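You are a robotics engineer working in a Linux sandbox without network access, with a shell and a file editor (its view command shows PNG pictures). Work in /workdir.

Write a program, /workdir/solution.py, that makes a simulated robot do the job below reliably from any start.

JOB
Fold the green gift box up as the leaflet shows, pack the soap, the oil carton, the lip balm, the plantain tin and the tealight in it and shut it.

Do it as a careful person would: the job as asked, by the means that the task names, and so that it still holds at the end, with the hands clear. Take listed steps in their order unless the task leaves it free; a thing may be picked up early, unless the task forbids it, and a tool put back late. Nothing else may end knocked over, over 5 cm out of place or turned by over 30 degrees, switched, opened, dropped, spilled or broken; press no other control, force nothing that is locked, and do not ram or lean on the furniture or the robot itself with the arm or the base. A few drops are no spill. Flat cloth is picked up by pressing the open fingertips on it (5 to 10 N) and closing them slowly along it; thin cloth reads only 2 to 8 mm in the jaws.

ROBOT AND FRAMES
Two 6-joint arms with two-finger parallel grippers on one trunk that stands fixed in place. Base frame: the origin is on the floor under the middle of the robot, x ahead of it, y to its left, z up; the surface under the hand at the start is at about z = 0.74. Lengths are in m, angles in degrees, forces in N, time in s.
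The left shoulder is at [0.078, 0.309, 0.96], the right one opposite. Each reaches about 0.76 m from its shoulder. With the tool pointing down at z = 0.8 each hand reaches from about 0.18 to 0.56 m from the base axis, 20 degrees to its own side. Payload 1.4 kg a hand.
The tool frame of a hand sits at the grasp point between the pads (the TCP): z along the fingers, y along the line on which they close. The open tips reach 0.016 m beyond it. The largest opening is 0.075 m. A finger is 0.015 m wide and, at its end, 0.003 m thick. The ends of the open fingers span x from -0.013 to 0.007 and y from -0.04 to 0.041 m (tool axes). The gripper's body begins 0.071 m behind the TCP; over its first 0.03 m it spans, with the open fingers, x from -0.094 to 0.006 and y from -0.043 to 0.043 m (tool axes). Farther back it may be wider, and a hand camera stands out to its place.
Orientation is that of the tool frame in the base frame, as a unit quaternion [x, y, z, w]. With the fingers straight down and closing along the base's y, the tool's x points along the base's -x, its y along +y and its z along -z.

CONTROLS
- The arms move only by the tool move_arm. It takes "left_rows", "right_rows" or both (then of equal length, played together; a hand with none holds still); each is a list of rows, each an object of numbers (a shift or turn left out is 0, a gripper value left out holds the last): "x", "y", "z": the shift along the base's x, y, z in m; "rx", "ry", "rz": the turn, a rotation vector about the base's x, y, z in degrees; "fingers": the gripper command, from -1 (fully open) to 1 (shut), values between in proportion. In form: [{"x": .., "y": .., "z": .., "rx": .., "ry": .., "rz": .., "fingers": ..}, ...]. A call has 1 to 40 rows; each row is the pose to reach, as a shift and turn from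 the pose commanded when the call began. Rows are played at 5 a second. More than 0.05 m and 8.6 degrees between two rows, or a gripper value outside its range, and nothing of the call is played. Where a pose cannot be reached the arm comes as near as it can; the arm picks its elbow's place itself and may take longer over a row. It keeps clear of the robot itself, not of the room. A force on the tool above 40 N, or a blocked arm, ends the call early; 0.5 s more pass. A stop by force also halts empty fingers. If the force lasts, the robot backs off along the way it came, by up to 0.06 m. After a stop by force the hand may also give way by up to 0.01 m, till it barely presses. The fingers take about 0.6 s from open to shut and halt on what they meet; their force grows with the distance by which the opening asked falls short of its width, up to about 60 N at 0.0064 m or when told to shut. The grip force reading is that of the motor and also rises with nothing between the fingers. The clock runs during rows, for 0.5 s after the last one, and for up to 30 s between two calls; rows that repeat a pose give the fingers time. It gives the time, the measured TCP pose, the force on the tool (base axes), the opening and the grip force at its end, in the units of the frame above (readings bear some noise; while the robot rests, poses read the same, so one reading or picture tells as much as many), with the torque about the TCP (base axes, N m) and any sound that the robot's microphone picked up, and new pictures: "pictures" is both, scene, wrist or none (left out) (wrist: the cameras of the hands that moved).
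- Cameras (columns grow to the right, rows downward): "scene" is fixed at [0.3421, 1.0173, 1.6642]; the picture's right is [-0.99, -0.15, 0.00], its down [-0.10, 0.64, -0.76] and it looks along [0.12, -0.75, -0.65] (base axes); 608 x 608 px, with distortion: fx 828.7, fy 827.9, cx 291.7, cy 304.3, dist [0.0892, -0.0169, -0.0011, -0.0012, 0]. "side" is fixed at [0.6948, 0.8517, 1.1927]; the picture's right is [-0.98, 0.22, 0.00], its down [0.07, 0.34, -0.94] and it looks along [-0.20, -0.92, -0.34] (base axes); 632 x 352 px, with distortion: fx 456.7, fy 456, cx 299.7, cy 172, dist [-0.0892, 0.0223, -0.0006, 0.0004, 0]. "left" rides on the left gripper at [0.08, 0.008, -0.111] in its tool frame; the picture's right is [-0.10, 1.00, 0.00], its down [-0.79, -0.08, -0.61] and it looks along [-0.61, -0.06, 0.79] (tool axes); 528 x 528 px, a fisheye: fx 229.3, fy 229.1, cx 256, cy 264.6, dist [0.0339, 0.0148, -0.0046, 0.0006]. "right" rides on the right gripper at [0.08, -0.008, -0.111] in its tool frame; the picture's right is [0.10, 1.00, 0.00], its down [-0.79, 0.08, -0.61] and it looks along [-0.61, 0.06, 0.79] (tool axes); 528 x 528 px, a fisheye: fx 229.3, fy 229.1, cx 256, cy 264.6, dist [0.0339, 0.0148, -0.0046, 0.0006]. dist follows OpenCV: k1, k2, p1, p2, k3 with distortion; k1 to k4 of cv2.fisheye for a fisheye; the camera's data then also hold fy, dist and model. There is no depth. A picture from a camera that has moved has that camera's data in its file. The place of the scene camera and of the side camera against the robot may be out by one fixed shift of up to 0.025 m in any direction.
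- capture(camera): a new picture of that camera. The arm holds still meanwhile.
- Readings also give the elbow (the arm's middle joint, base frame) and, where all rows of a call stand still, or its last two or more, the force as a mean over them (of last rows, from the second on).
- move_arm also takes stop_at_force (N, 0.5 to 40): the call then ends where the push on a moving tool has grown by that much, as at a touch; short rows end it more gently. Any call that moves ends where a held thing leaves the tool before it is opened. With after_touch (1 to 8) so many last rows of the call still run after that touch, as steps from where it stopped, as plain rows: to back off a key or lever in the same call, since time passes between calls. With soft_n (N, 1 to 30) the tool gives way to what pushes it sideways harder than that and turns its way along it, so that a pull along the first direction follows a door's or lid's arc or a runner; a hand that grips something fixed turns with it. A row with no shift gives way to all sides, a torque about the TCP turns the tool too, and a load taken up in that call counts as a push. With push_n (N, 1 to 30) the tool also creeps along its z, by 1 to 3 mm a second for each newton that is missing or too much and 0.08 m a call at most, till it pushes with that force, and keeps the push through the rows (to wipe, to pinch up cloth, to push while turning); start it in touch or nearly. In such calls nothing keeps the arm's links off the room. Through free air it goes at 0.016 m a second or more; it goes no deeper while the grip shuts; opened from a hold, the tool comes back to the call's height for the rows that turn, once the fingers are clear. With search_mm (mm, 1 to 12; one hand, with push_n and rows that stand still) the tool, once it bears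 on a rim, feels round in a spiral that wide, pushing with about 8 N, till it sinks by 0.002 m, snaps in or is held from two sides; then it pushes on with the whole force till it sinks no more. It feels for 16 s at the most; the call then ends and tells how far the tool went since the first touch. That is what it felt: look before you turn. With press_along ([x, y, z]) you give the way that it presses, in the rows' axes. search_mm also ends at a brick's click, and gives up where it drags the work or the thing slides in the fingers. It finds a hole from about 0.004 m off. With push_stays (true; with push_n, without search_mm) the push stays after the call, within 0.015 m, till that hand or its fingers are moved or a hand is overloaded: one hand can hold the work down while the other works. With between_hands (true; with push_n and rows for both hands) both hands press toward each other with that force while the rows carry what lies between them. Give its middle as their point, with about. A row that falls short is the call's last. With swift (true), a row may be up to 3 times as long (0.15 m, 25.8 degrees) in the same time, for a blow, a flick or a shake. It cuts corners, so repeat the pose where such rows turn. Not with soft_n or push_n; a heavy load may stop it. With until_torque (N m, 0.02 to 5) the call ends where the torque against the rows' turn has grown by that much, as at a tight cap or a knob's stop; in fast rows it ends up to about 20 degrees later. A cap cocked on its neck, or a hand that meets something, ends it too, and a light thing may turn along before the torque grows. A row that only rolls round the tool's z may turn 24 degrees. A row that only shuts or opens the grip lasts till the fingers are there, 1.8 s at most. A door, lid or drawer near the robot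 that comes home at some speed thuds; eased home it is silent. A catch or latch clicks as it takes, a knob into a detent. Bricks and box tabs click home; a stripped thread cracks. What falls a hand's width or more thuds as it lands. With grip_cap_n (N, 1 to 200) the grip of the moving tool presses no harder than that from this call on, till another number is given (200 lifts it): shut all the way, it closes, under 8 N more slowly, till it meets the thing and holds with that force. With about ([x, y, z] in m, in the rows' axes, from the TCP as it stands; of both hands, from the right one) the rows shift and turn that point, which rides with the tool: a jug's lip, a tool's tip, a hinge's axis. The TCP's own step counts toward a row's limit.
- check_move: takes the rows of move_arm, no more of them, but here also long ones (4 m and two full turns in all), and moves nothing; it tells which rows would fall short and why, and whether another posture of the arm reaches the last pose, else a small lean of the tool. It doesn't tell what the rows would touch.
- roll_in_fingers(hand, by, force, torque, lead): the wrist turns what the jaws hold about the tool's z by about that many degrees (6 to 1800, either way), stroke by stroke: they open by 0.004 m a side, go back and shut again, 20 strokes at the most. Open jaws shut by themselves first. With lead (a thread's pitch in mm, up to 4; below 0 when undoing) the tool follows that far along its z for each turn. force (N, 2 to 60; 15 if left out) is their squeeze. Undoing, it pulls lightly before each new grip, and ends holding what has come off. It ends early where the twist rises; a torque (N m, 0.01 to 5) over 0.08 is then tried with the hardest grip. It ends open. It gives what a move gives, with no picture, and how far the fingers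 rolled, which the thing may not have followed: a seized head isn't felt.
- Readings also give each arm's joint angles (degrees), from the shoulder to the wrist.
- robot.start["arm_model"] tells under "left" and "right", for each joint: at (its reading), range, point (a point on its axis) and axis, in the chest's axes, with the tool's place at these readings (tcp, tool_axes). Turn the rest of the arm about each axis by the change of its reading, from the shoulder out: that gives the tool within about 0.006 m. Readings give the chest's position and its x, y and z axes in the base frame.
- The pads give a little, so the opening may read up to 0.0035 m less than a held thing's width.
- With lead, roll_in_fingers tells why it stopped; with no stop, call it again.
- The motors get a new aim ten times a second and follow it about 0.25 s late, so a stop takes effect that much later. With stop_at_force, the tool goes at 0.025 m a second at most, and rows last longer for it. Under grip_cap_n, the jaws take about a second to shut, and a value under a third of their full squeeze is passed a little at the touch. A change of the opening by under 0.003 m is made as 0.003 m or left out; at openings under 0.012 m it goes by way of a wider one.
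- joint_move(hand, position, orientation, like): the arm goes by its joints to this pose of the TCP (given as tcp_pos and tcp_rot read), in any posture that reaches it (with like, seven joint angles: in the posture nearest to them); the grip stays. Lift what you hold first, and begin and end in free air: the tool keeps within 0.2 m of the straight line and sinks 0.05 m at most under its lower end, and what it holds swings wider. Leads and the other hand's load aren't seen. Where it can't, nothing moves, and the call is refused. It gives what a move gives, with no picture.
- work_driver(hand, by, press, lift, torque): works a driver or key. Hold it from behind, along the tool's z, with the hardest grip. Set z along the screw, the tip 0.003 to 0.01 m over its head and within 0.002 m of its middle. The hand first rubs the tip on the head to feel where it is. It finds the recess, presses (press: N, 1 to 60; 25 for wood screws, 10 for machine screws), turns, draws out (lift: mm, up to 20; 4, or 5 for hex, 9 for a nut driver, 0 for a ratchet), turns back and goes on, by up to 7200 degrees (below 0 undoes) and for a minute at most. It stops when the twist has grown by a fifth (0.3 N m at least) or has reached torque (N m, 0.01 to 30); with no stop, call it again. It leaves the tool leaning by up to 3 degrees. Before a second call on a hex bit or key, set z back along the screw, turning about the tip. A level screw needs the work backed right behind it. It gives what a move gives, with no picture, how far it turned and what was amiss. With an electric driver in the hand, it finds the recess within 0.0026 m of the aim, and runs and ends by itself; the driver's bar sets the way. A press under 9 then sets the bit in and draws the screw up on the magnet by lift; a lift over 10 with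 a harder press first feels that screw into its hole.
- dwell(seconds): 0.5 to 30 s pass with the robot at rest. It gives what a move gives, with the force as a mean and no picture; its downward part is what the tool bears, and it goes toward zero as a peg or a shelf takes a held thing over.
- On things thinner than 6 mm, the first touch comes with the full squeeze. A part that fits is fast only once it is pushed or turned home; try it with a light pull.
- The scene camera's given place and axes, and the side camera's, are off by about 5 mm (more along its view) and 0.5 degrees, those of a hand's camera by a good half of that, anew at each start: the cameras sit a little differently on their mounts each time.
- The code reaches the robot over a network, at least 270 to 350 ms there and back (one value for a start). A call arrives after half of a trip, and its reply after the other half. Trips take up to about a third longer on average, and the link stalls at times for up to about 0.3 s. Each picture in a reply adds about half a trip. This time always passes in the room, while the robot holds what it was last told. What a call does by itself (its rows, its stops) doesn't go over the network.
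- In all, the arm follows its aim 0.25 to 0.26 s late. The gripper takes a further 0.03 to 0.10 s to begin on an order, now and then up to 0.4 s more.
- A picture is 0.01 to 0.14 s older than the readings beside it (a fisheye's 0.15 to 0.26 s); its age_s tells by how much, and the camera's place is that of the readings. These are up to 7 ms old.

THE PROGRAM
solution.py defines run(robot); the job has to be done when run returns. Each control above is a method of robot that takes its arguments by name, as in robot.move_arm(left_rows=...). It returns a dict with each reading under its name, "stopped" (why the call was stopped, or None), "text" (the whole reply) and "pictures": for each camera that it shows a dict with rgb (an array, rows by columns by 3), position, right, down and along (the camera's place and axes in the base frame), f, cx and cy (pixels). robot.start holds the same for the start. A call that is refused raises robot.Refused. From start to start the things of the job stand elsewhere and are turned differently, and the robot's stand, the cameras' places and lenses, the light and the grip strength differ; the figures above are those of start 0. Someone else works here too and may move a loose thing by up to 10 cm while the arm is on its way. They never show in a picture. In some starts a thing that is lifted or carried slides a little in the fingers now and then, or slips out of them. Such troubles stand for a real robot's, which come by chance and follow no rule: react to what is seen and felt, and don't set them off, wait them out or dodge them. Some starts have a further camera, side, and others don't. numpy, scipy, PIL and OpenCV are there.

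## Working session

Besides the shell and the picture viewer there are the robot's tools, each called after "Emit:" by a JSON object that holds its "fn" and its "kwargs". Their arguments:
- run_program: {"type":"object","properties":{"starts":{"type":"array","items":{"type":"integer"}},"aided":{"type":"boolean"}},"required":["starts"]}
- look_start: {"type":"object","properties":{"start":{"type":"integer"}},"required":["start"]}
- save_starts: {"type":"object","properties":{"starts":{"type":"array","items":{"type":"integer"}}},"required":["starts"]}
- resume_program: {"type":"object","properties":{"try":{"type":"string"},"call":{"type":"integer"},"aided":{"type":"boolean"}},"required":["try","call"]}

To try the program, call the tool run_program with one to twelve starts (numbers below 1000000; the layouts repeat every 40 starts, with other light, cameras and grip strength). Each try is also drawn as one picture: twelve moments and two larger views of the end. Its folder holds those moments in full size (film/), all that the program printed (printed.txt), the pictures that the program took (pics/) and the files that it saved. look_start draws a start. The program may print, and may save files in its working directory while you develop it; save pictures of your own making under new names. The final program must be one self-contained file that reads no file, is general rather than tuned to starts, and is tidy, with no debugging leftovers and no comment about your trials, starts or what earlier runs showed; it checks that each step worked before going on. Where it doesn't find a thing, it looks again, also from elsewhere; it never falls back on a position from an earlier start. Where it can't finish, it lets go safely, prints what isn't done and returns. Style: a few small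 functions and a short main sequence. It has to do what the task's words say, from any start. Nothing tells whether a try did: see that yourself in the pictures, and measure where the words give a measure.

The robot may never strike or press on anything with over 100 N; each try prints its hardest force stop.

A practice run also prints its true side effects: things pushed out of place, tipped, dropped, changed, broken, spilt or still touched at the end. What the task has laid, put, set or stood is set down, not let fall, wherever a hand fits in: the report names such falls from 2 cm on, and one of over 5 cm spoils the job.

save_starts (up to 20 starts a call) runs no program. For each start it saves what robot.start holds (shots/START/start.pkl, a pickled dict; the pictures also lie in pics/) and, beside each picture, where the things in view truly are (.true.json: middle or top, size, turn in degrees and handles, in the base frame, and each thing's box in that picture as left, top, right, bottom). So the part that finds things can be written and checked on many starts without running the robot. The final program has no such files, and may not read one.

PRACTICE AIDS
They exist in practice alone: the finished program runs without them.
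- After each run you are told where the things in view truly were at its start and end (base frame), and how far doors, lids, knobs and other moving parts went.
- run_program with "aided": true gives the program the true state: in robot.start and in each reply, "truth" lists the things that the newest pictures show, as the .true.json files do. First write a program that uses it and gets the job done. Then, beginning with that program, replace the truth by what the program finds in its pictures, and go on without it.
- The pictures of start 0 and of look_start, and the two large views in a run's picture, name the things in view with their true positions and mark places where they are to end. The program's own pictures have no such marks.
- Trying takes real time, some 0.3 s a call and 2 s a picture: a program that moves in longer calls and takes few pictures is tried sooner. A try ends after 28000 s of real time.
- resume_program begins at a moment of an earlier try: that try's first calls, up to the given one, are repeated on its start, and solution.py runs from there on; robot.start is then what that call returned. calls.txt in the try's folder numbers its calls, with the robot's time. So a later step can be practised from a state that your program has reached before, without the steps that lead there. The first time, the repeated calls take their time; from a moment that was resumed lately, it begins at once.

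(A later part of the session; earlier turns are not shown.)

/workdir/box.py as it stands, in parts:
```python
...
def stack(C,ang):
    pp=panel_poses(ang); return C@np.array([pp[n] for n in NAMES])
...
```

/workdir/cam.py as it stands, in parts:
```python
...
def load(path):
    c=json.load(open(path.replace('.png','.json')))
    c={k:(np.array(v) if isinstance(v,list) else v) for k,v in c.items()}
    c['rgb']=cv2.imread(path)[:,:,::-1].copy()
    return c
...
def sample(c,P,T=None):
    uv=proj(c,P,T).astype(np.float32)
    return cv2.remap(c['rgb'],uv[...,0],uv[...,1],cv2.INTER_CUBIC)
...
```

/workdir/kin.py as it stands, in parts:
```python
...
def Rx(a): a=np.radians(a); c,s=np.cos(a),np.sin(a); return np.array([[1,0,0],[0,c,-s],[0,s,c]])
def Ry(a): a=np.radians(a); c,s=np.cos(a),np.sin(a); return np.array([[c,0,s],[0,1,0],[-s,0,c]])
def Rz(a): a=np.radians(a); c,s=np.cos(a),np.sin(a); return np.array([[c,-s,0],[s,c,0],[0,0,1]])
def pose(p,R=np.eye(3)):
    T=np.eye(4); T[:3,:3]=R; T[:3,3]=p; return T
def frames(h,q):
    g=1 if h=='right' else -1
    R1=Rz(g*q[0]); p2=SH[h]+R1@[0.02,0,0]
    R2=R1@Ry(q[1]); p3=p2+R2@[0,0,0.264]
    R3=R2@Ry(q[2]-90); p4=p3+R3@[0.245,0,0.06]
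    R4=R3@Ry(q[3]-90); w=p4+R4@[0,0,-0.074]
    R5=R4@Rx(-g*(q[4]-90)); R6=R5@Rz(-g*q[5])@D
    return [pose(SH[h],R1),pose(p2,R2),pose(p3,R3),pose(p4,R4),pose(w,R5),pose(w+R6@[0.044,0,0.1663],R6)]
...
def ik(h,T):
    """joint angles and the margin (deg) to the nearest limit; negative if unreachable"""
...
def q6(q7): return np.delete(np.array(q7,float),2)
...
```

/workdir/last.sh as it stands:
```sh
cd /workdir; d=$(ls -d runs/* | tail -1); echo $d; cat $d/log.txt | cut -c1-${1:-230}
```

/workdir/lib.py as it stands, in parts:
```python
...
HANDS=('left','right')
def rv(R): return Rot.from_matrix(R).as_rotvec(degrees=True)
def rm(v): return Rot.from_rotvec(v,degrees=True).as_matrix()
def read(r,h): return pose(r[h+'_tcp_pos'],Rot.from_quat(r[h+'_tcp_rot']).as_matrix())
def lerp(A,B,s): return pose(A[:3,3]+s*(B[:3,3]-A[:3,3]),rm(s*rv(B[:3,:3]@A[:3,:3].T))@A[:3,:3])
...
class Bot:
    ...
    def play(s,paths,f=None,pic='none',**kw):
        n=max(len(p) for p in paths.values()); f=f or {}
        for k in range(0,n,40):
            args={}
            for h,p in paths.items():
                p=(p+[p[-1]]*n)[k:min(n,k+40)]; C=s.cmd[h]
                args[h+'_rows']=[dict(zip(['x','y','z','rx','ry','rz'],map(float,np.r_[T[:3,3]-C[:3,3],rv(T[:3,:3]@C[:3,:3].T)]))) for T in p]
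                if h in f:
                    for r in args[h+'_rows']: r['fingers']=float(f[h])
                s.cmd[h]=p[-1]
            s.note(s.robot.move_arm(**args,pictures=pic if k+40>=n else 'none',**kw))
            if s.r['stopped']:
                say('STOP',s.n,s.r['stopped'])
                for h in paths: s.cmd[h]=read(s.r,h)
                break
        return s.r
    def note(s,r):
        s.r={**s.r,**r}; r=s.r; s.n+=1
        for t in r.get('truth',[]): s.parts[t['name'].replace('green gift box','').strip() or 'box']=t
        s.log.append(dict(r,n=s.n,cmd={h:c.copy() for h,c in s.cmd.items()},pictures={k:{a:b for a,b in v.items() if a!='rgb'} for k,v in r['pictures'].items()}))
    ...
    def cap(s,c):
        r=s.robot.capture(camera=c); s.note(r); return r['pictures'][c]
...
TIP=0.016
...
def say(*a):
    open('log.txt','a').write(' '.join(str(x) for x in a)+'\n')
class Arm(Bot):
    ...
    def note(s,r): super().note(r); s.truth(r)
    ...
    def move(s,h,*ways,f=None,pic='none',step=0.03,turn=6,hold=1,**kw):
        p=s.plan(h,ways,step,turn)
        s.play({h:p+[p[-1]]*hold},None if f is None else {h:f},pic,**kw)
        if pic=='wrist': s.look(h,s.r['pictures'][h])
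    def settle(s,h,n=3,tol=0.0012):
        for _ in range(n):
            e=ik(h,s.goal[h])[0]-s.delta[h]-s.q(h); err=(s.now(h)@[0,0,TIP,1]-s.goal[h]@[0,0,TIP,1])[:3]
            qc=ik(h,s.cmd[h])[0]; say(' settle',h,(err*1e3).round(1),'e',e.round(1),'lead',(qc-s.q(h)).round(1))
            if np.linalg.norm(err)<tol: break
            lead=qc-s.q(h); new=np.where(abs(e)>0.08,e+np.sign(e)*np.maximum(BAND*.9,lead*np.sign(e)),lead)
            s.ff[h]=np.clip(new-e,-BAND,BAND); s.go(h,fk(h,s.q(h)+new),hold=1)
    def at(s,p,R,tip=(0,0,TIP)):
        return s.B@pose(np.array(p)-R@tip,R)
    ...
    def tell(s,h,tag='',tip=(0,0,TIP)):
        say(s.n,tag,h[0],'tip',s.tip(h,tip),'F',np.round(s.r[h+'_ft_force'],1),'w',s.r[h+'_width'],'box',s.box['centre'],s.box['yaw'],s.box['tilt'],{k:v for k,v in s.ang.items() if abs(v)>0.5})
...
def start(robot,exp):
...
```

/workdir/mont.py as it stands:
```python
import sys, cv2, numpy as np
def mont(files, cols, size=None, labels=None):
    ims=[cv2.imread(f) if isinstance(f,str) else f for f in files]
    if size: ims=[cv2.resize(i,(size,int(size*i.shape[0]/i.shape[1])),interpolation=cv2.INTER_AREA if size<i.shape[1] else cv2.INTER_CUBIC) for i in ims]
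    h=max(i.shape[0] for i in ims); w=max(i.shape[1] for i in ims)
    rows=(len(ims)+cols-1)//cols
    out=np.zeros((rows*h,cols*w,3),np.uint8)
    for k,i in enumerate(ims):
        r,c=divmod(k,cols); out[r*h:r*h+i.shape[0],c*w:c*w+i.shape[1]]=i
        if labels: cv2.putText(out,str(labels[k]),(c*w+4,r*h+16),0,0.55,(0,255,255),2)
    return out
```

```bash
/workdir/last.sh
```

```text
runs/008_start3
look right [-0.7 -0.1  0.   1.5  0.4  2.8] 242 283
look left [-1.9  3.7 -2.5  4.7 -1.3 -2.2] 254 318
3 press l tip [  9.7  52.1 -15.3] F [11.9 -3.1  6.9] w 0.0 box [0.478, -0.001, 0.741] 172.0 0 {}
look right [-0.8 -0.2 -0.1  1.1  0.5  1.8] 221 283
 settle right [-11.6  -9.   51.9] e [ -6.   10.3  -9.    2.2 -14.3  -6.4] lead [ -6.5  11.5 -10.    2.4 -14.8  -8.1]
 settle right [-5.  -7.6  2.8] e [-0.2  4.  -6.8  5.2 -0.9 -0.7] lead [ -6.7  15.5 -16.8   7.6 -15.7  -8.8]
7 down r tip [-159.6  -24.1   36.4] F [ 2.7  3.3 -0.7] w 0.0751 box [0.478, -0.001, 0.741] 172.0 0 {}
look right [-0.3 -0.1 -0.1  0.9  0.5  1.9] 188 279
8 push r tip [-131.6  -30.4   39.8] F [-5.9 -7.6  1.1] w 0.0751 box [0.478, -0.001, 0.741] 172.0 0 {}
9 lift r tip [-129.3  -26.6   42.6] F [-4.9 -5.9  0.5] w 0.0751 box [0.478, -0.001, 0.741] 172.0 0 {}
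10 lift r tip [-129.1  -26.6   42.6] F [-5.7 -6.   0.2] w 0.0751 box [0.478, -0.001, 0.741] 172.0 0 {}
12 away r tip [-194.8  -25.5   27.5] F [ 3.3  6.6 -3.2] w 0.0751 box [0.478, -0.002, 0.741] 172.0 0 {}
look right [-0.8 -0.3  0.6  1.  -0.1  1.5] 210 291
 settle right [-29.8  -8.3  14.3] e [ -8.1   2.8  -7.3   2.5 -14.8  -9.5] lead [ -8.1   1.3  -5.7   2.  -14.8  -9.1]
 settle right [ -1.9 -14.3  -3. ] e [-0.1  3.1 -7.8  7.3 -2.6  0.1] lead [ -8.2   4.4 -13.5   9.3 -17.4  -9. ]
16 down r tip [-172.8  -29.3    3.3] F [-2.  -4.2  4.7] w 0.0751 box [0.479, -0.002, 0.741] 171.0 0 {}
look right [-0.4 -0.6  0.6  0.4  0.1  1.5] 176 275
17 push r tip [-150.4  -21.6    5.3] F [-6.5 -5.   7.7] w 0.0748 box [0.481, -0.004, 0.741] 172.0 0 {}
18 lift r tip [-141.7  -16.7   21.9] F [ 1.3  3.6 -4.1] w 0.0751 box [0.487, -0.007, 0.741] 175.0 0 {}
19 lift r tip [-137.2  -23.2   27.9] F [-1.1  0.7 -4.9] w 0.0751 box [0.487, -0.007, 0.741] 175.0 0 {}
21 away r tip [-201.   -15.1   28. ] F [ 3.7  7.3 -3.2] w 0.0751 box [0.487, -0.007, 0.741] 175.0 0 {}
```

```bash
cd /workdir; python3 - <<'E'
from lib import *
L=pickle.load(open('runs/008_start3/log.pkl','rb'))
for r in L[:9]:
    extra=[l for l in r['text'].split('\n') if not l.startswith(('left_','right_','chest','time'))]
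    print(r['n'],r['time'],r['stopped'],extra)
    for h in HANDS: print('   ',h,(ik(h,r['cmd'][h])[0]-q6(r[h+'_joint angles'])).round(1),r[h+'_ft_force'],r[h+'_moment'])
from mont import *
import glob
f=sorted(glob.glob('runs/008_start3/film/*'))
cv2.imwrite('v/a.png',mont([f[3],f[5],sorted(glob.glob('runs/008_start3/look*right*'))[1]],3,500))
E
```

```text
1 4.0 None ["right joints allow a turn about the tool's z of: [150.0, -90.0]"]
    left [-0.  -0.1  0.1 -0.1 -0.  -0. ] [0.0, -0.9, -0.8] [-0.02, -0.02, 0.02]
    right [ 0.4  1.3  0.6 -1.   1.  -1. ] [1.7, 1.3, 2.9] [0.05, 0.1, -0.09]
2 9.1 None ["left joints allow a turn about the tool's z of: [10.0, -100.0]"]
    left [ 0.5  1.6 -1.5  1.7 -0.8  0.7] [-13.9, 4.9, 1.1] [0.09, -0.11, -0.02]
    right [ 0.3  1.2  0.4 -0.5  1.  -0.5] [0.5, -0.6, 2.1] [0.04, 0.12, -0.03]
3 12.0 None ['left hand out of reach, approached as far as the arm can: row 8 (row 8: the arm would meet the other arm; short by 0.005 m and 0.0 degrees)', "left joints allow a turn about the tool's z of: [0.0, -100.0]", 'the left forearm leant on something, up to 6 N']
    left [-0.2  6.1 -1.2 -7.8  0.8 -1.4] [11.9, -3.1, 6.9] [0.11, 0.14, 0.06]
    right [ 0.3  0.9 -0.  -0.6  0.9 -0.5] [0.1, -2.2, 0.9] [0.02, 0.1, -0.04]
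4 13.0 None ['right hand out of reach, approached as far as the arm can: row 1 (row 1: the arm would meet the other arm; short by 0.013 m and 4.0 degrees)', "right joints allow a turn about the tool's z of: [0.0, -90.0]"]
    left [-0.2  6.4 -1.8 -7.4  0.8 -1.4] [12.2, -2.1, 6.0] [0.09, 0.11, 0.08]
    right [ -6.5  11.5  -9.9   2.3 -14.8  -8.2] [-1.4, -3.0, 1.8] [0.05, 0.14, -0.08]
5 15.0 None ["right joints allow a turn about the tool's z of: [160.0, -80.0]"]
    left [-0.1  6.4 -1.9 -7.4  0.9 -1.4] [11.8, -1.4, 5.5] [0.1, 0.11, 0.07]
    right [ -6.7  15.5 -16.8   7.6 -15.6  -8.8] [-5.3, -6.6, 1.2] [-0.09, -0.02, -0.11]
6 16.2 None ["right joints allow a turn about the tool's z of: [160.0, -80.0]"]
    left [-0.1  6.4 -1.9 -7.3  0.9 -1.4] [10.8, -1.6, 5.9] [0.06, 0.13, 0.08]
    right [ -6.5  16.7 -18.8  10.3 -14.9  -8.9] [-6.9, -7.8, 1.4] [0.0, -0.07, -0.08]
7 18.2 None ["right joints allow a turn about the tool's z of: [20.0, -90.0]"]
    left [-0.1  6.4 -1.9 -7.3  1.  -1.4] [10.0, -1.8, 5.8] [0.1, 0.11, 0.06]
    right [ -6.7   9.7  -8.6   1.8 -14.6  -6.9] [2.7, 3.3, -0.7] [-0.02, 0.16, 0.08]
8 20.9 None ["right joints allow a turn about the tool's z of: [150.0, -80.0]"]
    left [-0.1  6.5 -2.  -7.2  1.  -1.4] [8.7, -1.0, 5.5] [0.11, 0.12, 0.07]
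    right [ -6.6  13.4 -14.3   6.  -15.   -7.2] [-5.9, -7.6, 1.1] [0.01, 0.01, -0.09]
9 22.2 None ['right hand out of reach, approached as far as the arm can: row 1 (row 1: the arm would meet the other arm; short by 0.019 m and 2.0 degrees)', "right joints allow a turn about the tool's z of: [0.0, -80.0]"]
    left [-0.1  6.5 -2.  -7.2  1.  -1.4] [10.2, -0.7, 5.6] [0.09, 0.13, 0.08]
    right [ -7.3   8.7 -15.4   9.9 -15.   -7.5] [-4.9, -5.9, 0.5] [0.08, -0.01, -0.03]
```

View /workdir/v/a.png

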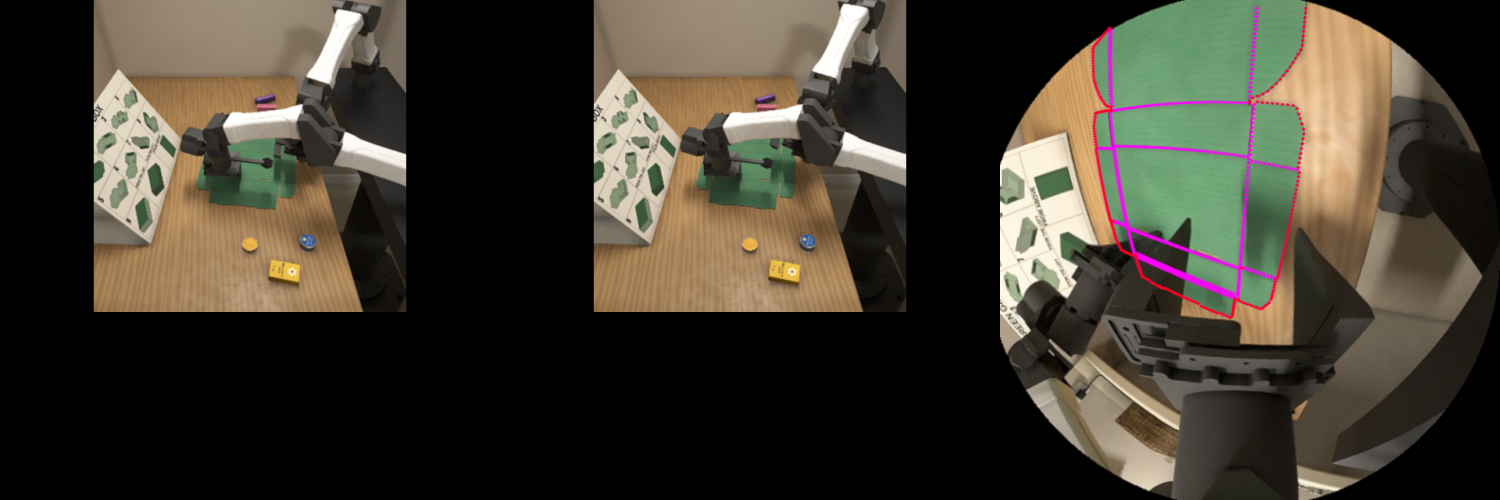

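```bash
cd /workdir; python3 - <<'E'
s=open('lib.py').read()
s=s.replace("""            if s.r['stopped']:
""","""            extra=[l for l in s.r['text'].split('\\n') if not l.startswith(('left_','right_','chest','time','left joints allow','right joints allow'))]
            if extra: say('NOTE',s.n,extra)
            if s.r['stopped'] or 'out of reach' in s.r['text']:
""")
open('lib.py','w').write(s)
E
cat > solution.py <<'E'
import sys; sys.path.insert(0,'/workdir')
from lib import *
def run(robot): start(robot,exp)
def exp(b):
    RH=Rx(25)@D; lo=(0,0.0375,TIP); RR=Rx(-30)@D
    b.move('right',b.at([-0.12,-0.04,0.05],RH),f=1,pic='wrist')
    b.move('left',b.at([-0.12,0.135,0.05],RR,lo),f=-1,pic='wrist')
    b.move('right',b.at([-0.12,-0.04,0.0],RH),b.at([-0.12,-0.04,-0.05],RH),step=0.01); b.tell('right','press')
    for al in (12,30,50):
        RR=Rx(-al)@D
        b.move('left',b.at([-0.12,0.13,0.012],RR,lo),step=0.01,pic='wrist'); b.settle('left',2)
        b.move('left',b.at([-0.12,0.127,-0.001],RR,lo),step=0.004); b.tell('left','down',lo)
        b.move('left',b.at([-0.12,0.095,-0.002],RR,lo),step=0.005,pic='wrist'); b.tell('left','push',lo)
        B=b.B.copy(); at=lambda p:B@pose(np.array(p)-RR@lo,RR)
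        b.move('left',at([-0.12,0.093,0.012]),step=0.005); b.tell('left','lift',lo)
        b.move('left',at([-0.12,0.090,0.022]),step=0.005); b.tell('left','lift',lo)
        b.cap('left')
        b.move('left',at([-0.12,0.145,0.02]),step=0.01); b.tell('left','away',lo)
        if b.ang['fear-']>5: break
E
```

```text
(no output)
```

Emit:
{"fn": "run_program", "kwargs": {"starts": [3], "aided": true}}

```text
start 3: the program ran to its end; ended at 42 s after 21 calls; force stops 0; side effects: gift box right side is still touched; picture: runs/009_start3/film.png
truly, at the start (base frame, m): green gift box middle [0.477, 0.001, 0.741], turned 172.0 degrees; soap middle [0.408, 0.374, 0.75], turned 77.0 degrees; green gift box inside top [0.477, -0.001, 0.743], turned 172.0 degrees; oil carton middle [0.396, -0.38, 0.751], turned -65.0 degrees; lip balm middle [0.394, -0.317, 0.751], turned -94.0 degrees; plantain tin middle [0.339, 0.295, 0.749], turned -113.0 degrees; tealight middle [0.486, 0.3, 0.748], turned -102.0 degrees; green gift box right back ear middle [0.34, -0.071, 0.741], turned to 0.0 degrees (shut 90.0, open 0.0); green gift box right lid wing middle [0.337, -0.161, 0.741], turned to 0.0 degrees (shut 90.0, open 0.0); green gift box right side middle [0.353, 0.019, 0.741], turned to 0.0 degrees (shut 90.0, open 0.0); green gift box back wall middle [0.464, -0.089, 0.741], turned to -0.0 degrees (shut 90.0, open 0.0); green gift box right front ear middle [0.366, 0.11, 0.741], turned to -0.0 degrees (shut 90.0, open 0.0); green gift box lid middle [0.452, -0.175, 0.741], turned to -0.0 degrees (shut 90.0, open 0.0); green gift box lid flap middle [0.44, -0.255, 0.741], turned to 0.0 degrees (shut 90.0, open 0.0); green gift box front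 wall middle [0.491, 0.091, 0.741], turned to -0.0 degrees (shut 90.0, open 0.0); green gift box wall top middle [0.495, 0.119, 0.741], turned to -0.0 degrees (shut 90.0, open 0.0)
truly, at the end (base frame, m): green gift box middle [0.49, 0.033, 0.741], turned 172.0 degrees; soap middle [0.408, 0.374, 0.75], turned 77.0 degrees; green gift box inside top [0.49, 0.031, 0.743], turned 172.0 degrees; oil carton middle [0.396, -0.38, 0.751], turned -65.0 degrees; lip balm middle [0.394, -0.317, 0.751], turned -94.0 degrees; plantain tin middle [0.339, 0.295, 0.749], turned -113.0 degrees; tealight middle [0.486, 0.3, 0.748], turned -102.0 degrees; green gift box right back ear middle [0.353, -0.04, 0.742], turned to 0.5 degrees (shut 90.0, open 0.0); green gift box right front ear middle [0.378, 0.141, 0.75], turned to 17.3 degrees (shut 90.0, open 0.0); green gift box right side middle [0.365, 0.05, 0.741], turned to 0.0 degrees (shut 90.0, open 0.0); green gift box back wall middle [0.477, -0.057, 0.742], turned to 0.1 degrees (shut 90.0, open 0.0); green gift box right lid wing middle [0.351, -0.13, 0.742], turned to 0.1 degrees (shut 90.0, open 0.0); green gift box wall top middle [0.506, 0.151, 0.742], turned to -0.0 degrees (shut 90.0, open 0.0); green gift box front wall middle [0.502, 0.123, 0.742], turned to 0.3 degrees (shut 90.0, open 0.0); green gift box inner wall middle [0.51, 0.178, 0.742], turned to -0.0 degrees (shut 90.0, open 0.0); green gift box lid middle [0.466, -0.143, 0.742], turned to -0.1 degrees (shut 90.0, open 0.0)
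truly, parts that move: green gift box right back ear turns from 90 (shut) to 0 (open) degrees: 0 at the start, 0 to 0.5 on the way, 0.5 at the end; green gift box right lid wing turns from 90 (shut) to 0 (open) degrees: 0 at the start, 0 to 0.1 on the way, 0.1 at the end; green gift box right side turns from 90 (shut) to 0 (open) degrees: 0 at the start, 0 to 0 on the way, 0 at the end; green gift box back wall turns from 90 (shut) to 0 (open) degrees: -0 at the start, -0 to 0.1 on the way, 0.1 at the end; green gift box right front ear turns from 90 (shut) to 0 (open) degrees: -0 at the start, -0 to 39.3 on the way, 17.3 at the end; green gift box lid turns from 90 (shut) to 0 (open) degrees: -0 at the start, -0.1 to -0 on the way, -0.1 at the end; green gift box lid flap turns from 90 (shut) to 0 (open) degrees: 0 at the start, 0 to 0 on the way, 0 at the end; green gift box front wall turns from 90 (shut) to 0 (open) degrees: -0 at the start, -0 to 0.3 on the way, 0.3 at the end
```

```bash
/workdir/last.sh
```

```text
runs/009_start3
look right [-0.3 -0.2 -0.5  3.2  1.3  1.9] 253 364
look left [-1.8  2.4 -3.1  4.3 -1.2 -2.4] 180 330
3 press r tip [-121.4  -43.8   -1.2] F [-6.4 -9.  21.8] w 0.0 box [0.489, 0.031, 0.741] 172.0 0 {}
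look left [-2.   1.9 -3.2  4.4 -2.  -2.6] 109 332
 settle left [ 0.9 -2.2  1.9] e [ 0.3  0.2 -0.1  0.3  1.2  0.1] lead [ 0.5  1.1 -1.1 -0.3  1.   0.7]
 settle left [ 1.3  0.6 -0.1] e [ 0.   0.   0.   0.2 -0.3 -0.1] lead [ 0.6  1.2 -1.1  0.8  0.7  0.6]
7 down l tip [-120.9  127.7   -0. ] F [1.3 1.8 5.8] w 0.0751 box [0.489, 0.032, 0.741] 172.0 0 {}
look left [-2.5  2.2 -3.5  4.8 -1.4 -3. ] 130 335
8 push l tip [-119.2  123.8    0. ] F [-5.4  9.2  4.5] w 0.0751 box [0.489, 0.032, 0.741] 172.0 0 {}
9 lift l tip [-118.4  122.8   11. ] F [ 2.1  7.8 -3.3] w 0.0751 box [0.489, 0.032, 0.741] 172.0 0 {'fear-': 8.3}
10 lift l tip [-118.4  120.5   21.6] F [ 1.9  7.9 -3.1] w 0.0751 box [0.489, 0.032, 0.741] 172.0 0 {'fear-': 18.5}
12 away l tip [-122.2  147.1   18.5] F [ 4.5 -2.4 -2.5] w 0.0751 box [0.489, 0.032, 0.741] 172.0 0 {'fear-': 4.5}
look left [-1.5  2.8 -4.3  5.2 -1.2 -2.3] 130 328
 settle left [-2.5 -1.4 -4.8] e [-0.6 -1.   0.5 -0.4 -0.7 -0.5] lead [-0.1  0.9  0.6 -0.6 -1.  -0.6]
 settle left [-2.4  0.9 -1.9] e [ 0.2 -0.2 -0.4  0.2  0.3  0.1] lead [-0.2 -1.3  0.4 -0.5 -0.8 -0.5]
16 down l tip [-124.8  126.2   -1.7] F [1.7 1.3 5.6] w 0.0748 box [0.49, 0.033, 0.741] 172.0 0 {'fear-': 4.5}
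look left [-2.2  2.5 -4.3  5.6 -1.6 -2.8] 123 327
17 push l tip [-124.2  125.8    0.4] F [-1.7 10.2  9.5] w 0.0751 box [0.49, 0.033, 0.741] 172.0 0 {'fear-': 4.5}
18 lift l tip [-122.6  122.4    4.8] F [ 1.1  7.8 -4.1] w 0.0751 box [0.49, 0.033, 0.741] 172.0 0 {'fear-': 5.7}
19 lift l tip [-122.8  109.3   17.6] F [ 0.6  3.5 -2.9] w 0.0751 box [0.49, 0.033, 0.741] 172.0 0 {'fear-': 31.2}
21 away l tip [-122.4  145.8   19.2] F [-7.  -0.2  2.4] w 0.0751 box [0.49, 0.033, 0.741] 172.0 0 {'fear-': 17.3}
```

```bash
cd /workdir; cat > solution.py <<'E'
import sys; sys.path.insert(0,'/workdir')
from lib import *
def run(robot): start(robot,exp)
def exp(b):
    RR=Rx(-45)@D
    arc=lambda a,r=0.045:b.at([-0.125,0.0632+r*np.cos(np.radians(a))+0.003*np.sin(np.radians(a)),0.0015+r*np.sin(np.radians(a))-0.003*np.cos(np.radians(a))],RR)
    b.move('left',b.at([-0.125,0.14,0.008],RR),f=1,step=0.01,hold=4)
    cur=10
    for a in (60,90,90,110,130,150):
        b.move('left',*[arc(x) for x in np.linspace(cur,a,int((a-cur)/8)+2)],step=0.008); b.tell('left',f'to{a}')
        cur=a-45
        b.move('left',*[arc(x) for x in np.linspace(a,cur,6)],step=0.008); b.tell('left',f'back')
    b.note(robot_dwell(b,20)); b.tell('left','dwell')
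    b.cap('left')
def robot_dwell(b,t): return b.robot.dwell(seconds=t)
E
cat >> kin.py <<'E'
def jac(h,q,tip=(0,0,0)):
    F=frames(h,q); g=1 if h=='right' else -1; p=(F[-1]@[*tip,1])[:3]
    ax=[g*F[0][:3,2],F[1][:3,1],F[2][:3,1],F[3][:3,1],-g*F[4][:3,0],-g*F[4][:3,2]]; at=[F[0],F[1],F[2],F[3],F[4],F[4]]
    return np.array([np.r_[np.cross(a,p-T[:3,3]),a] for a,T in zip(ax,at)]).T
E
python3 - <<'E'
from lib import *
for run in ['004','005','006','009']:
  L=pickle.load(open(f'runs/{run}_start3/log.pkl','rb'))
  for h in HANDS:
    X=[];Y=[]
    for r in L:
        q=q6(r[h+'_joint angles']); X.append(np.radians(ik(h,r['cmd'][h])[0]-q)); Y.append(-jac(h,q).T@np.r_[r[h+'_ft_force'],r[h+'_moment']])
    X=np.array(X);Y=np.array(Y); ok=(abs(X)<0.25).all(1)&(abs(X[:,3])<0.05 if run=='004' else True); X=X[ok];Y=Y[ok]
    f=[np.polyfit(X[:,j],Y[:,j],1) for j in range(6)]
    print(run,h,np.array([a[0] for a in f]).round(0),np.array([a[1] for a in f]).round(2),np.array([(Y[:,j]-np.polyval(f[j],X[:,j])).std() for j in range(6)]).round(2))
E
```

```text
Traceback (most recent call last):
  File "<stdin>", line 7, in <module>
KeyError: 'left_joint angles'
```

Emit:
{"fn": "resume_program", "kwargs": {"try": "runs/009_start3", "call": 21, "aided": true}}

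```text
start 3: the program ran to its end; ended at 97 s after 15 calls; force stops 0; side effects: gift box right side is still touched; gift box right front ear is still touched; picture: runs/010_start3/film.png
truly, at the start (base frame, m): green gift box middle [0.477, 0.001, 0.741], turned 172.0 degrees; soap middle [0.408, 0.374, 0.75], turned 77.0 degrees; green gift box inside top [0.477, -0.001, 0.743], turned 172.0 degrees; oil carton middle [0.396, -0.38, 0.751], turned -65.0 degrees; lip balm middle [0.394, -0.317, 0.751], turned -94.0 degrees; plantain tin middle [0.339, 0.295, 0.749], turned -113.0 degrees; tealight middle [0.486, 0.3, 0.748], turned -102.0 degrees; green gift box right back ear middle [0.34, -0.071, 0.741], turned to 0.0 degrees (shut 90.0, open 0.0); green gift box right lid wing middle [0.337, -0.161, 0.741], turned to 0.0 degrees (shut 90.0, open 0.0); green gift box right side middle [0.353, 0.019, 0.741], turned to 0.0 degrees (shut 90.0, open 0.0); green gift box back wall middle [0.464, -0.089, 0.741], turned to -0.0 degrees (shut 90.0, open 0.0); green gift box right front ear middle [0.366, 0.11, 0.741], turned to -0.0 degrees (shut 90.0, open 0.0); green gift box lid middle [0.452, -0.175, 0.741], turned to -0.0 degrees (shut 90.0, open 0.0); green gift box lid flap middle [0.44, -0.255, 0.741], turned to 0.0 degrees (shut 90.0, open 0.0); green gift box front wall middle [0.491, 0.091, 0.741], turned to -0.0 degrees (shut 90.0, open 0.0); green gift box wall top middle [0.495, 0.119, 0.741], turned to -0.0 degrees (shut 90.0, open 0.0)
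truly, at the end (base frame, m): green gift box middle [0.491, 0.035, 0.741], turned 172.0 degrees; soap middle [0.408, 0.374, 0.75], turned 77.0 degrees; green gift box inside top [0.491, 0.034, 0.743], turned 172.0 degrees; oil carton middle [0.396, -0.38, 0.751], turned -65.0 degrees; lip balm middle [0.394, -0.317, 0.751], turned -94.0 degrees; plantain tin middle [0.339, 0.295, 0.749], turned -113.0 degrees; tealight middle [0.486, 0.3, 0.748], turned -102.0 degrees; green gift box right front ear middle [0.374, 0.105, 0.769], turned to 110.1 degrees (shut 90.0, open 0.0); green gift box right back ear middle [0.354, -0.037, 0.742], turned to 0.5 degrees (shut 90.0, open 0.0); green gift box right side middle [0.366, 0.053, 0.741], turned to 0.0 degrees (shut 90.0, open 0.0); green gift box back wall middle [0.479, -0.055, 0.742], turned to 0.1 degrees (shut 90.0, open 0.0); green gift box right lid wing middle [0.352, -0.127, 0.742], turned to 0.0 degrees (shut 90.0, open 0.0); green gift box front wall middle [0.504, 0.126, 0.742], turned to 0.2 degrees (shut 90.0, open 0.0); green gift box wall top middle [0.508, 0.153, 0.742], turned to -0.0 degrees (shut 90.0, open 0.0); green gift box inner wall middle [0.512, 0.18, 0.742], turned to -0.0 degrees (shut 90.0, open 0.0); green gift box lid middle [0.467, -0.14, 0.742], turned to -0.1 degrees (shut 90.0, open 0.0)
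truly, parts that move: green gift box right back ear turns from 90 (shut) to 0 (open) degrees: 0 at the start, 0 to 0.5 on the way, 0.5 at the end; green gift box right lid wing turns from 90 (shut) to 0 (open) degrees: 0 at the start, 0 to 0.1 on the way, 0 at the end; green gift box right side turns from 90 (shut) to 0 (open) degrees: 0 at the start, 0 to 0 on the way, 0 at the end; green gift box back wall turns from 90 (shut) to 0 (open) degrees: -0 at the start, -0 to 0.1 on the way, 0.1 at the end; green gift box right front ear turns from 90 (shut) to 0 (open) degrees: -0 at the start, -0 to 147.9 on the way, 110.1 at the end; green gift box lid turns from 90 (shut) to 0 (open) degrees: -0 at the start, -0.1 to -0 on the way, -0.1 at the end; green gift box lid flap turns from 90 (shut) to 0 (open) degrees: 0 at the start, 0 to 0 on the way, 0 at the end; green gift box front wall turns from 90 (shut) to 0 (open) degrees: -0 at the start, -0 to 0.3 on the way, 0.2 at the end
```

```bash
/workdir/last.sh
```

```text
runs/010_start3
resumed /workdir/runs/009_start3/snaps.pkl 21
23 to60 l tip [-127.1   91.2   34.6] F [ 7.3  1.  -3.5] w 0.0 box [0.49, 0.033, 0.741] 172.0 0 {'fear-': 60.9}
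24 back l tip [-125.9  109.     8.5] F [-8.  -1.2  4. ] w 0.0 box [0.49, 0.034, 0.741] 172.0 0 {'fear-': 34.1}
25 to90 l tip [-126.5   68.2   42.8] F [ 6.9  1.9 -2.3] w 0.0 box [0.49, 0.034, 0.741] 172.0 0 {'fear-': 93.0}
26 back l tip [-126.6   98.6   29.3] F [-7.1 -1.6  3. ] w 0.0 box [0.491, 0.034, 0.741] 172.0 0 {'fear-': 53.3}
27 to90 l tip [-127.5   68.7   43.9] F [ 7.8  1.7 -2.7] w 0.0 box [0.491, 0.034, 0.741] 172.0 0 {'fear-': 92.3}
28 back l tip [-126.7   98.4   28.9] F [-6.9 -1.6  3.5] w 0.0 box [0.491, 0.034, 0.741] 172.0 0 {'fear-': 53.5}
29 to110 l tip [-127.5   52.7   42.1] F [ 6.8  0.7 -2.6] w 0.0 box [0.491, 0.034, 0.741] 172.0 0 {'fear-': 112.8}
30 back l tip [-125.8   85.6   41.1] F [-8.1 -1.1  2.2] w 0.0 box [0.491, 0.034, 0.741] 172.0 0 {'fear-': 75.2}
31 to130 l tip [-129.2   38.3   35.5] F [-0.4  2.1  4.2] w 0.0 box [0.491, 0.034, 0.741] 172.0 0 {'fear-': 130.8}
32 back l tip [-126.2   70.9   44.8] F [-6.3 -1.3  1.8] w 0.0 box [0.491, 0.035, 0.741] 172.0 0 {'fear-': 92.4}
33 to150 l tip [-127.1   27.3   25.9] F [1.5 1.9 3.8] w 0.0 box [0.491, 0.035, 0.741] 172.0 0 {'fear-': 147.9}
34 back l tip [-125.4   55.8   43.9] F [-1.7 -1.2 -4.6] w 0.0 box [0.491, 0.035, 0.741] 172.0 0 {'fear-': 111.4}
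35 dwell l tip [-122.8   56.3   45.8] F [ 0.4  0.  -4.2] w 0.0 box [0.491, 0.035, 0.741] 172.0 0 {'fear-': 110.1}
```

```bash
cd /workdir; python3 - <<'E'
from lib import *
for run in ['009','006']:
  L=pickle.load(open(f'runs/{run}_start3/log.pkl','rb'))
  for h in HANDS:
    X=[];Y=[]
    for r in L:
        if h+'_joint angles' not in r: continue
        q=q6(r[h+'_joint angles']); X.append(np.radians(ik(h,r['cmd'][h])[0]-q)); Y.append(-jac(h,q).T@np.r_[r[h+'_ft_force'],r[h+'_moment']])
    X=np.array(X);Y=np.array(Y)
    f=[np.polyfit(X[:,j],Y[:,j],1) for j in range(6)]
    print(run,h,np.array([a[0] for a in f]).round(0),np.array([a[1] for a in f]).round(2),np.array([(Y[:,j]-np.polyval(f[j],X[:,j])).std() for j in range(6)]).round(2))
from cam import *; from mont import *
out=[];S=[15,9,8,32,23,20,25,10]
for s in S:
    x,y=np.meshgrid(np.arange(0.95,-0.05,-0.0027),np.arange(0.7,-0.7,-0.0035),indexing='ij')
    P=np.stack([x,y,0*x+0.74],-1); im=sample(load(f'shots/{s}/pics/000_scene.png'),P)[:,:,::-1].copy()
    im2=sample(load(f'shots/{s}/pics/000_right.png'),P)[:,:,::-1]; m=im.sum(-1)==0; im[m]=im2[m]
    for k in (0.1,0.2,0.3,0.4,0.5,0.6,0.7,0.8): r=int((0.95-k)/0.0027); cv2.line(im,(190,r),(210,r),(0,0,255)); cv2.putText(im,str(k),(212,r+4),0,.35,(255,255,255))
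    out.append(im)
cv2.imwrite('v/a.png',mont(out,4,None,S))
E
```

```text
009 left [77. 31. 97.  7. 15. 12.] [-0.37 -0.27 -0.02 -0.47  0.05 -0.03] [0.47 0.83 0.71 0.97 0.25 0.08]
009 right [53. 74. 21. 31.  9.  6.] [ 0.09  0.13  0.57  0.85  0.41 -0.16] [0.25 0.26 0.27 0.13 0.12 0.03]
006 left [ -3.  61. 106.  12.  13.  12.] [-0.67 -0.81 -1.61 -1.31  0.45 -0.21] [0.62 0.45 0.46 0.56 0.19 0.09]
006 right [ 41. -10.  97.  66.  10.  30.] [ 0.03  1.5  -0.23  1.05 -0.17  0.24] [0.23 0.4  0.32 0.53 0.16 0.13]
```

View /workdir/v/a.png

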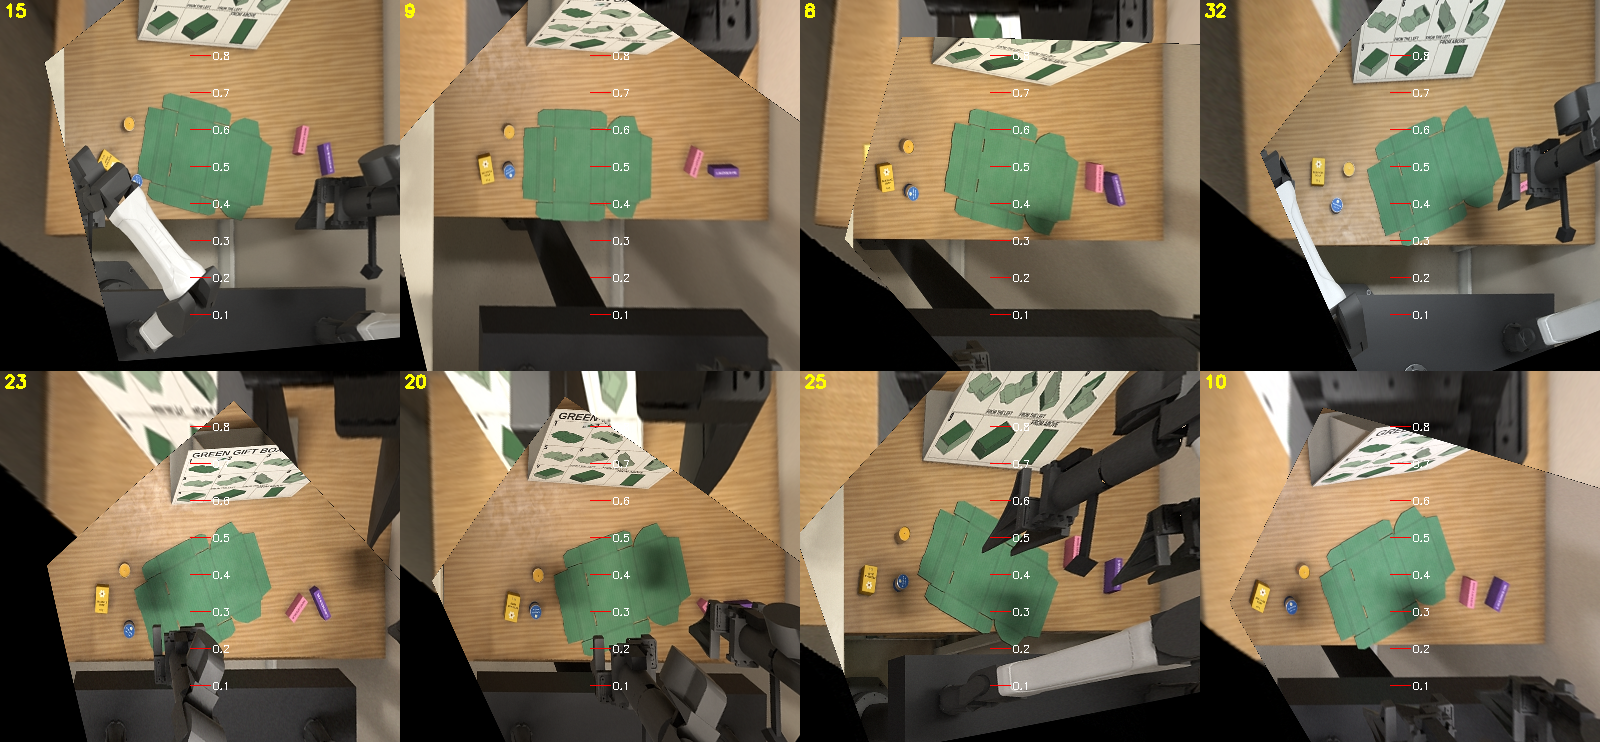

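```bash
cd /workdir; cat > solution.py <<'E'
import sys; sys.path.insert(0,'/workdir')
from lib import *
def run(robot): start(robot,exp)
def exp(b):
    b.move('right',b.at([-0.05,-0.06,0.10],D),f=1,pic='wrist')
    b.move('right',pose([0.3,-0.3,0.9],D))
    b.move('left',b.at([-0.05,0.06,0.10],D),f=1,pic='wrist')
    b.move('left',pose([0.40,0.14,0.85],Rz(-28)@Rx(-72)@D),f=1,pic='wrist')
    for a,f in [(0,1),(0,-1),(90,-1),(90,1),(150,1)]:
        R=Rz(a)@D; T=pose(np.array([0.35,0.02,0.80])+R@[0.044,0,0],R)
        b.move('right',T,f=f,hold=4); b.cap('left')
    b.move('right',pose([0.33,-0.3,0.88],D))
    rng=np.random.default_rng(0); data=[]
    for p,R in [([0.42,0.05,0.78],D),([0.40,0.06,0.78],Rx(-25)@Rz(-80)@D),([0.45,0.03,0.78],Rz(-40)@Ry(-35)@D),([0.33,0.05,0.80],Rx(-15)@Rz(40)@D),([0.3,0.4,0.9],D)]:
        b.move('left',pose(p,R),f=-1); C=b.cmd['right']; k=0
        while k<70:
            far=p[1]<0.3
            T=pose(np.array(p)+rng.uniform(-1,1,3)*[0.12,0.05,0.03]+[0,-0.02,0.02] if far else rng.uniform([0.1,-0.2,0.77],[0.25,0.1,0.9]),rm(np.r_[rng.uniform(-10,45),rng.uniform(-45,20),0])@Rz(rng.uniform(-60,130))@D)
            path=[lerp(C,T,s) for s in np.linspace(0.3,1,40)]
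            if min(ik('right',X)[1] for X in path)<4: continue
            k+=1
            rows=[dict(zip(['x','y','z','rx','ry','rz'],map(float,np.r_[X[:3,3]-C[:3,3],rv(X[:3,:3]@C[:3,:3].T)]))) for X in path]
            r=b.robot.check_move(right_rows=rows); data.append((b.cmd['left'],b.q('left'),path,r['text']))
    pickle.dump(data,open('probe.pkl','wb'))
    for d in data[::40]: say(d[3][:400])
E
```

```text
(no output)
```

Emit:
{"fn": "run_program", "kwargs": {"starts": [3], "aided": true}}

```text
start 3: the program ran to its end; ended at 170 s after 370 calls; force stops 0; side effects: none; picture: runs/011_start3/film.png
truly, at the start (base frame, m): green gift box middle [0.477, 0.001, 0.741], turned 172.0 degrees; soap middle [0.408, 0.374, 0.75], turned 77.0 degrees; green gift box inside top [0.477, -0.001, 0.743], turned 172.0 degrees; oil carton middle [0.396, -0.38, 0.751], turned -65.0 degrees; lip balm middle [0.394, -0.317, 0.751], turned -94.0 degrees; plantain tin middle [0.339, 0.295, 0.749], turned -113.0 degrees; tealight middle [0.486, 0.3, 0.748], turned -102.0 degrees; green gift box right back ear middle [0.34, -0.071, 0.741], turned to 0.0 degrees (shut 90.0, open 0.0); green gift box right lid wing middle [0.337, -0.161, 0.741], turned to 0.0 degrees (shut 90.0, open 0.0); green gift box right side middle [0.353, 0.019, 0.741], turned to 0.0 degrees (shut 90.0, open 0.0); green gift box back wall middle [0.464, -0.089, 0.741], turned to -0.0 degrees (shut 90.0, open 0.0); green gift box right front ear middle [0.366, 0.11, 0.741], turned to -0.0 degrees (shut 90.0, open 0.0); green gift box lid middle [0.452, -0.175, 0.741], turned to -0.0 degrees (shut 90.0, open 0.0); green gift box lid flap middle [0.44, -0.255, 0.741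], turned to 0.0 degrees (shut 90.0, open 0.0); green gift box front wall middle [0.491, 0.091, 0.741], turned to -0.0 degrees (shut 90.0, open 0.0); green gift box wall top middle [0.495, 0.119, 0.741], turned to -0.0 degrees (shut 90.0, open 0.0)
truly, at the end (base frame, m): green gift box middle [0.477, 0.001, 0.741], turned 172.0 degrees; soap middle [0.408, 0.374, 0.75], turned 77.0 degrees; green gift box inside top [0.477, -0.001, 0.743], turned 172.0 degrees; oil carton middle [0.396, -0.38, 0.751], turned -65.0 degrees; lip balm middle [0.394, -0.317, 0.751], turned -94.0 degrees; plantain tin middle [0.339, 0.295, 0.749], turned -113.0 degrees; tealight middle [0.486, 0.3, 0.748], turned -102.0 degrees; green gift box lid flap middle [0.44, -0.255, 0.741], turned to 0.0 degrees (shut 90.0, open 0.0); green gift box right lid wing middle [0.337, -0.161, 0.741], turned to 0.0 degrees (shut 90.0, open 0.0); green gift box lid middle [0.452, -0.175, 0.741], turned to -0.0 degrees (shut 90.0, open 0.0); green gift box right back ear middle [0.34, -0.071, 0.741], turned to 0.0 degrees (shut 90.0, open 0.0); green gift box back wall middle [0.464, -0.089, 0.741], turned to -0.0 degrees (shut 90.0, open 0.0); green gift box left lid wing middle [0.566, -0.194, 0.741], turned to 0.0 degrees (shut 90.0, open 0.0); green gift box right front ear middle [0.366, 0.11, 0.741], turned to -0.0 degrees (shut 90.0, open 0.0); green gift box right side middle [0.353, 0.019, 0.741], turned to 0.0 degrees (shut 90.0, open 0.0); green gift box left back ear middle [0.589, -0.107, 0.741], turned to 0.0 degrees (shut 90.0, open 0.0)
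truly, parts that move: green gift box right back ear turns from 90 (shut) to 0 (open) degrees: 0 at the start, 0 to 0 on the way, 0 at the end; green gift box right lid wing turns from 90 (shut) to 0 (open) degrees: 0 at the start, 0 to 0 on the way, 0 at the end; green gift box right side turns from 90 (shut) to 0 (open) degrees: 0 at the start, 0 to 0 on the way, 0 at the end; green gift box back wall turns from 90 (shut) to 0 (open) degrees: -0 at the start, -0 to -0 on the way, -0 at the end; green gift box right front ear turns from 90 (shut) to 0 (open) degrees: -0 at the start, -0 to -0 on the way, -0 at the end; green gift box lid turns from 90 (shut) to 0 (open) degrees: -0 at the start, -0 to -0 on the way, -0 at the end; green gift box lid flap turns from 90 (shut) to 0 (open) degrees: 0 at the start, 0 to 0 on the way, 0 at the end; green gift box front wall turns from 90 (shut) to 0 (open) degrees: -0 at the start, -0 to -0 on the way, -0 at the end
```

```bash
/workdir/last.sh 330
```

```text
runs/011_start3
look right [ 0.   0.5 -1.3  1.7  0.8  2.5] 300 362
look left [-2.1  3.1 -4.9  4.  -1.5 -2.4] 278 338
margin left -18.882757808712228
NOTE 4 ['left hand out of reach, approached as far as the arm can: row 13 (row 13: joint 4 at its end (1 is at the shoulder); short by 0.008 m and 8.0 degrees)']
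STOP 4 None
look left [-1.4  3.3 -5.2  4.5 -1.4 -0.8] 142 328
margin left -5.2218408049645575
NOTE 16 ['left hand out of reach, approached as far as the arm can: row 1 (row 1: joint 4 at its end (1 is at the shoulder); short by 0.007 m and 2.0 degrees)']
STOP 16 None
every row is in reach
right hand would fall short: row 36, 37, 38, 39, 40 (row 36: the arm would meet the other arm; short by 0.005 m and 1.0 degrees; no clear posture reaches the last pose from here; it does with the tool turned by [6.0, 14.0, 2.0] degrees about the base axes)
every row is in reach
right hand would fall short: row 19, 20, 21, 22, 23, 24, 25, 26, 27, 28, 29, 30, 31, 32, 33, 34, 35, 36, 37, 38, 39, 40 (row 19: the arm would meet the other arm; short by 0.003 m and 1.0 degrees; no clear posture reaches the last pose from here)
right hand would fall short: row 16, 17, 18, 19, 20, 21, 22, 23, 24, 25, 26, 27, 28, 29, 30, 31, 32, 33, 34, 35, 36, 37, 38, 39, 40 (row 16: the arm would meet the other arm; short by 0.006 m and 2.0 degrees; no clear posture reaches the last pose from here; it does with the tool turned by [22.0, -6.0, 19.0] degrees about the ba
every row is in reach
right hand would fall short: row 39, 40 (row 39: the arm would meet the other arm; short by 0.006 m and 1.0 degrees; no clear posture reaches the last pose from here; it does with the tool turned by [-1.0, 15.0, 3.0] degrees about the base axes)
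right hand would fall short: row 36, 37, 38, 39, 40 (row 36: the arm would meet the robot's body; short by 0.005 m and 1.0 degrees; no clear posture reaches the last pose from here; it does with the tool turned by [-11.0, 5.0, -9.0] degrees about the base axes)
right hand would fall short: row 31, 32, 33, 34, 35, 36, 39, 40 (row 31: the arm would meet the robot's body; short by 0.007 m and 0.0 degrees; no clear posture reaches the last pose from here; it does with the tool turned by [21.0, 19.0, 9.0] degrees about the base axes)
```

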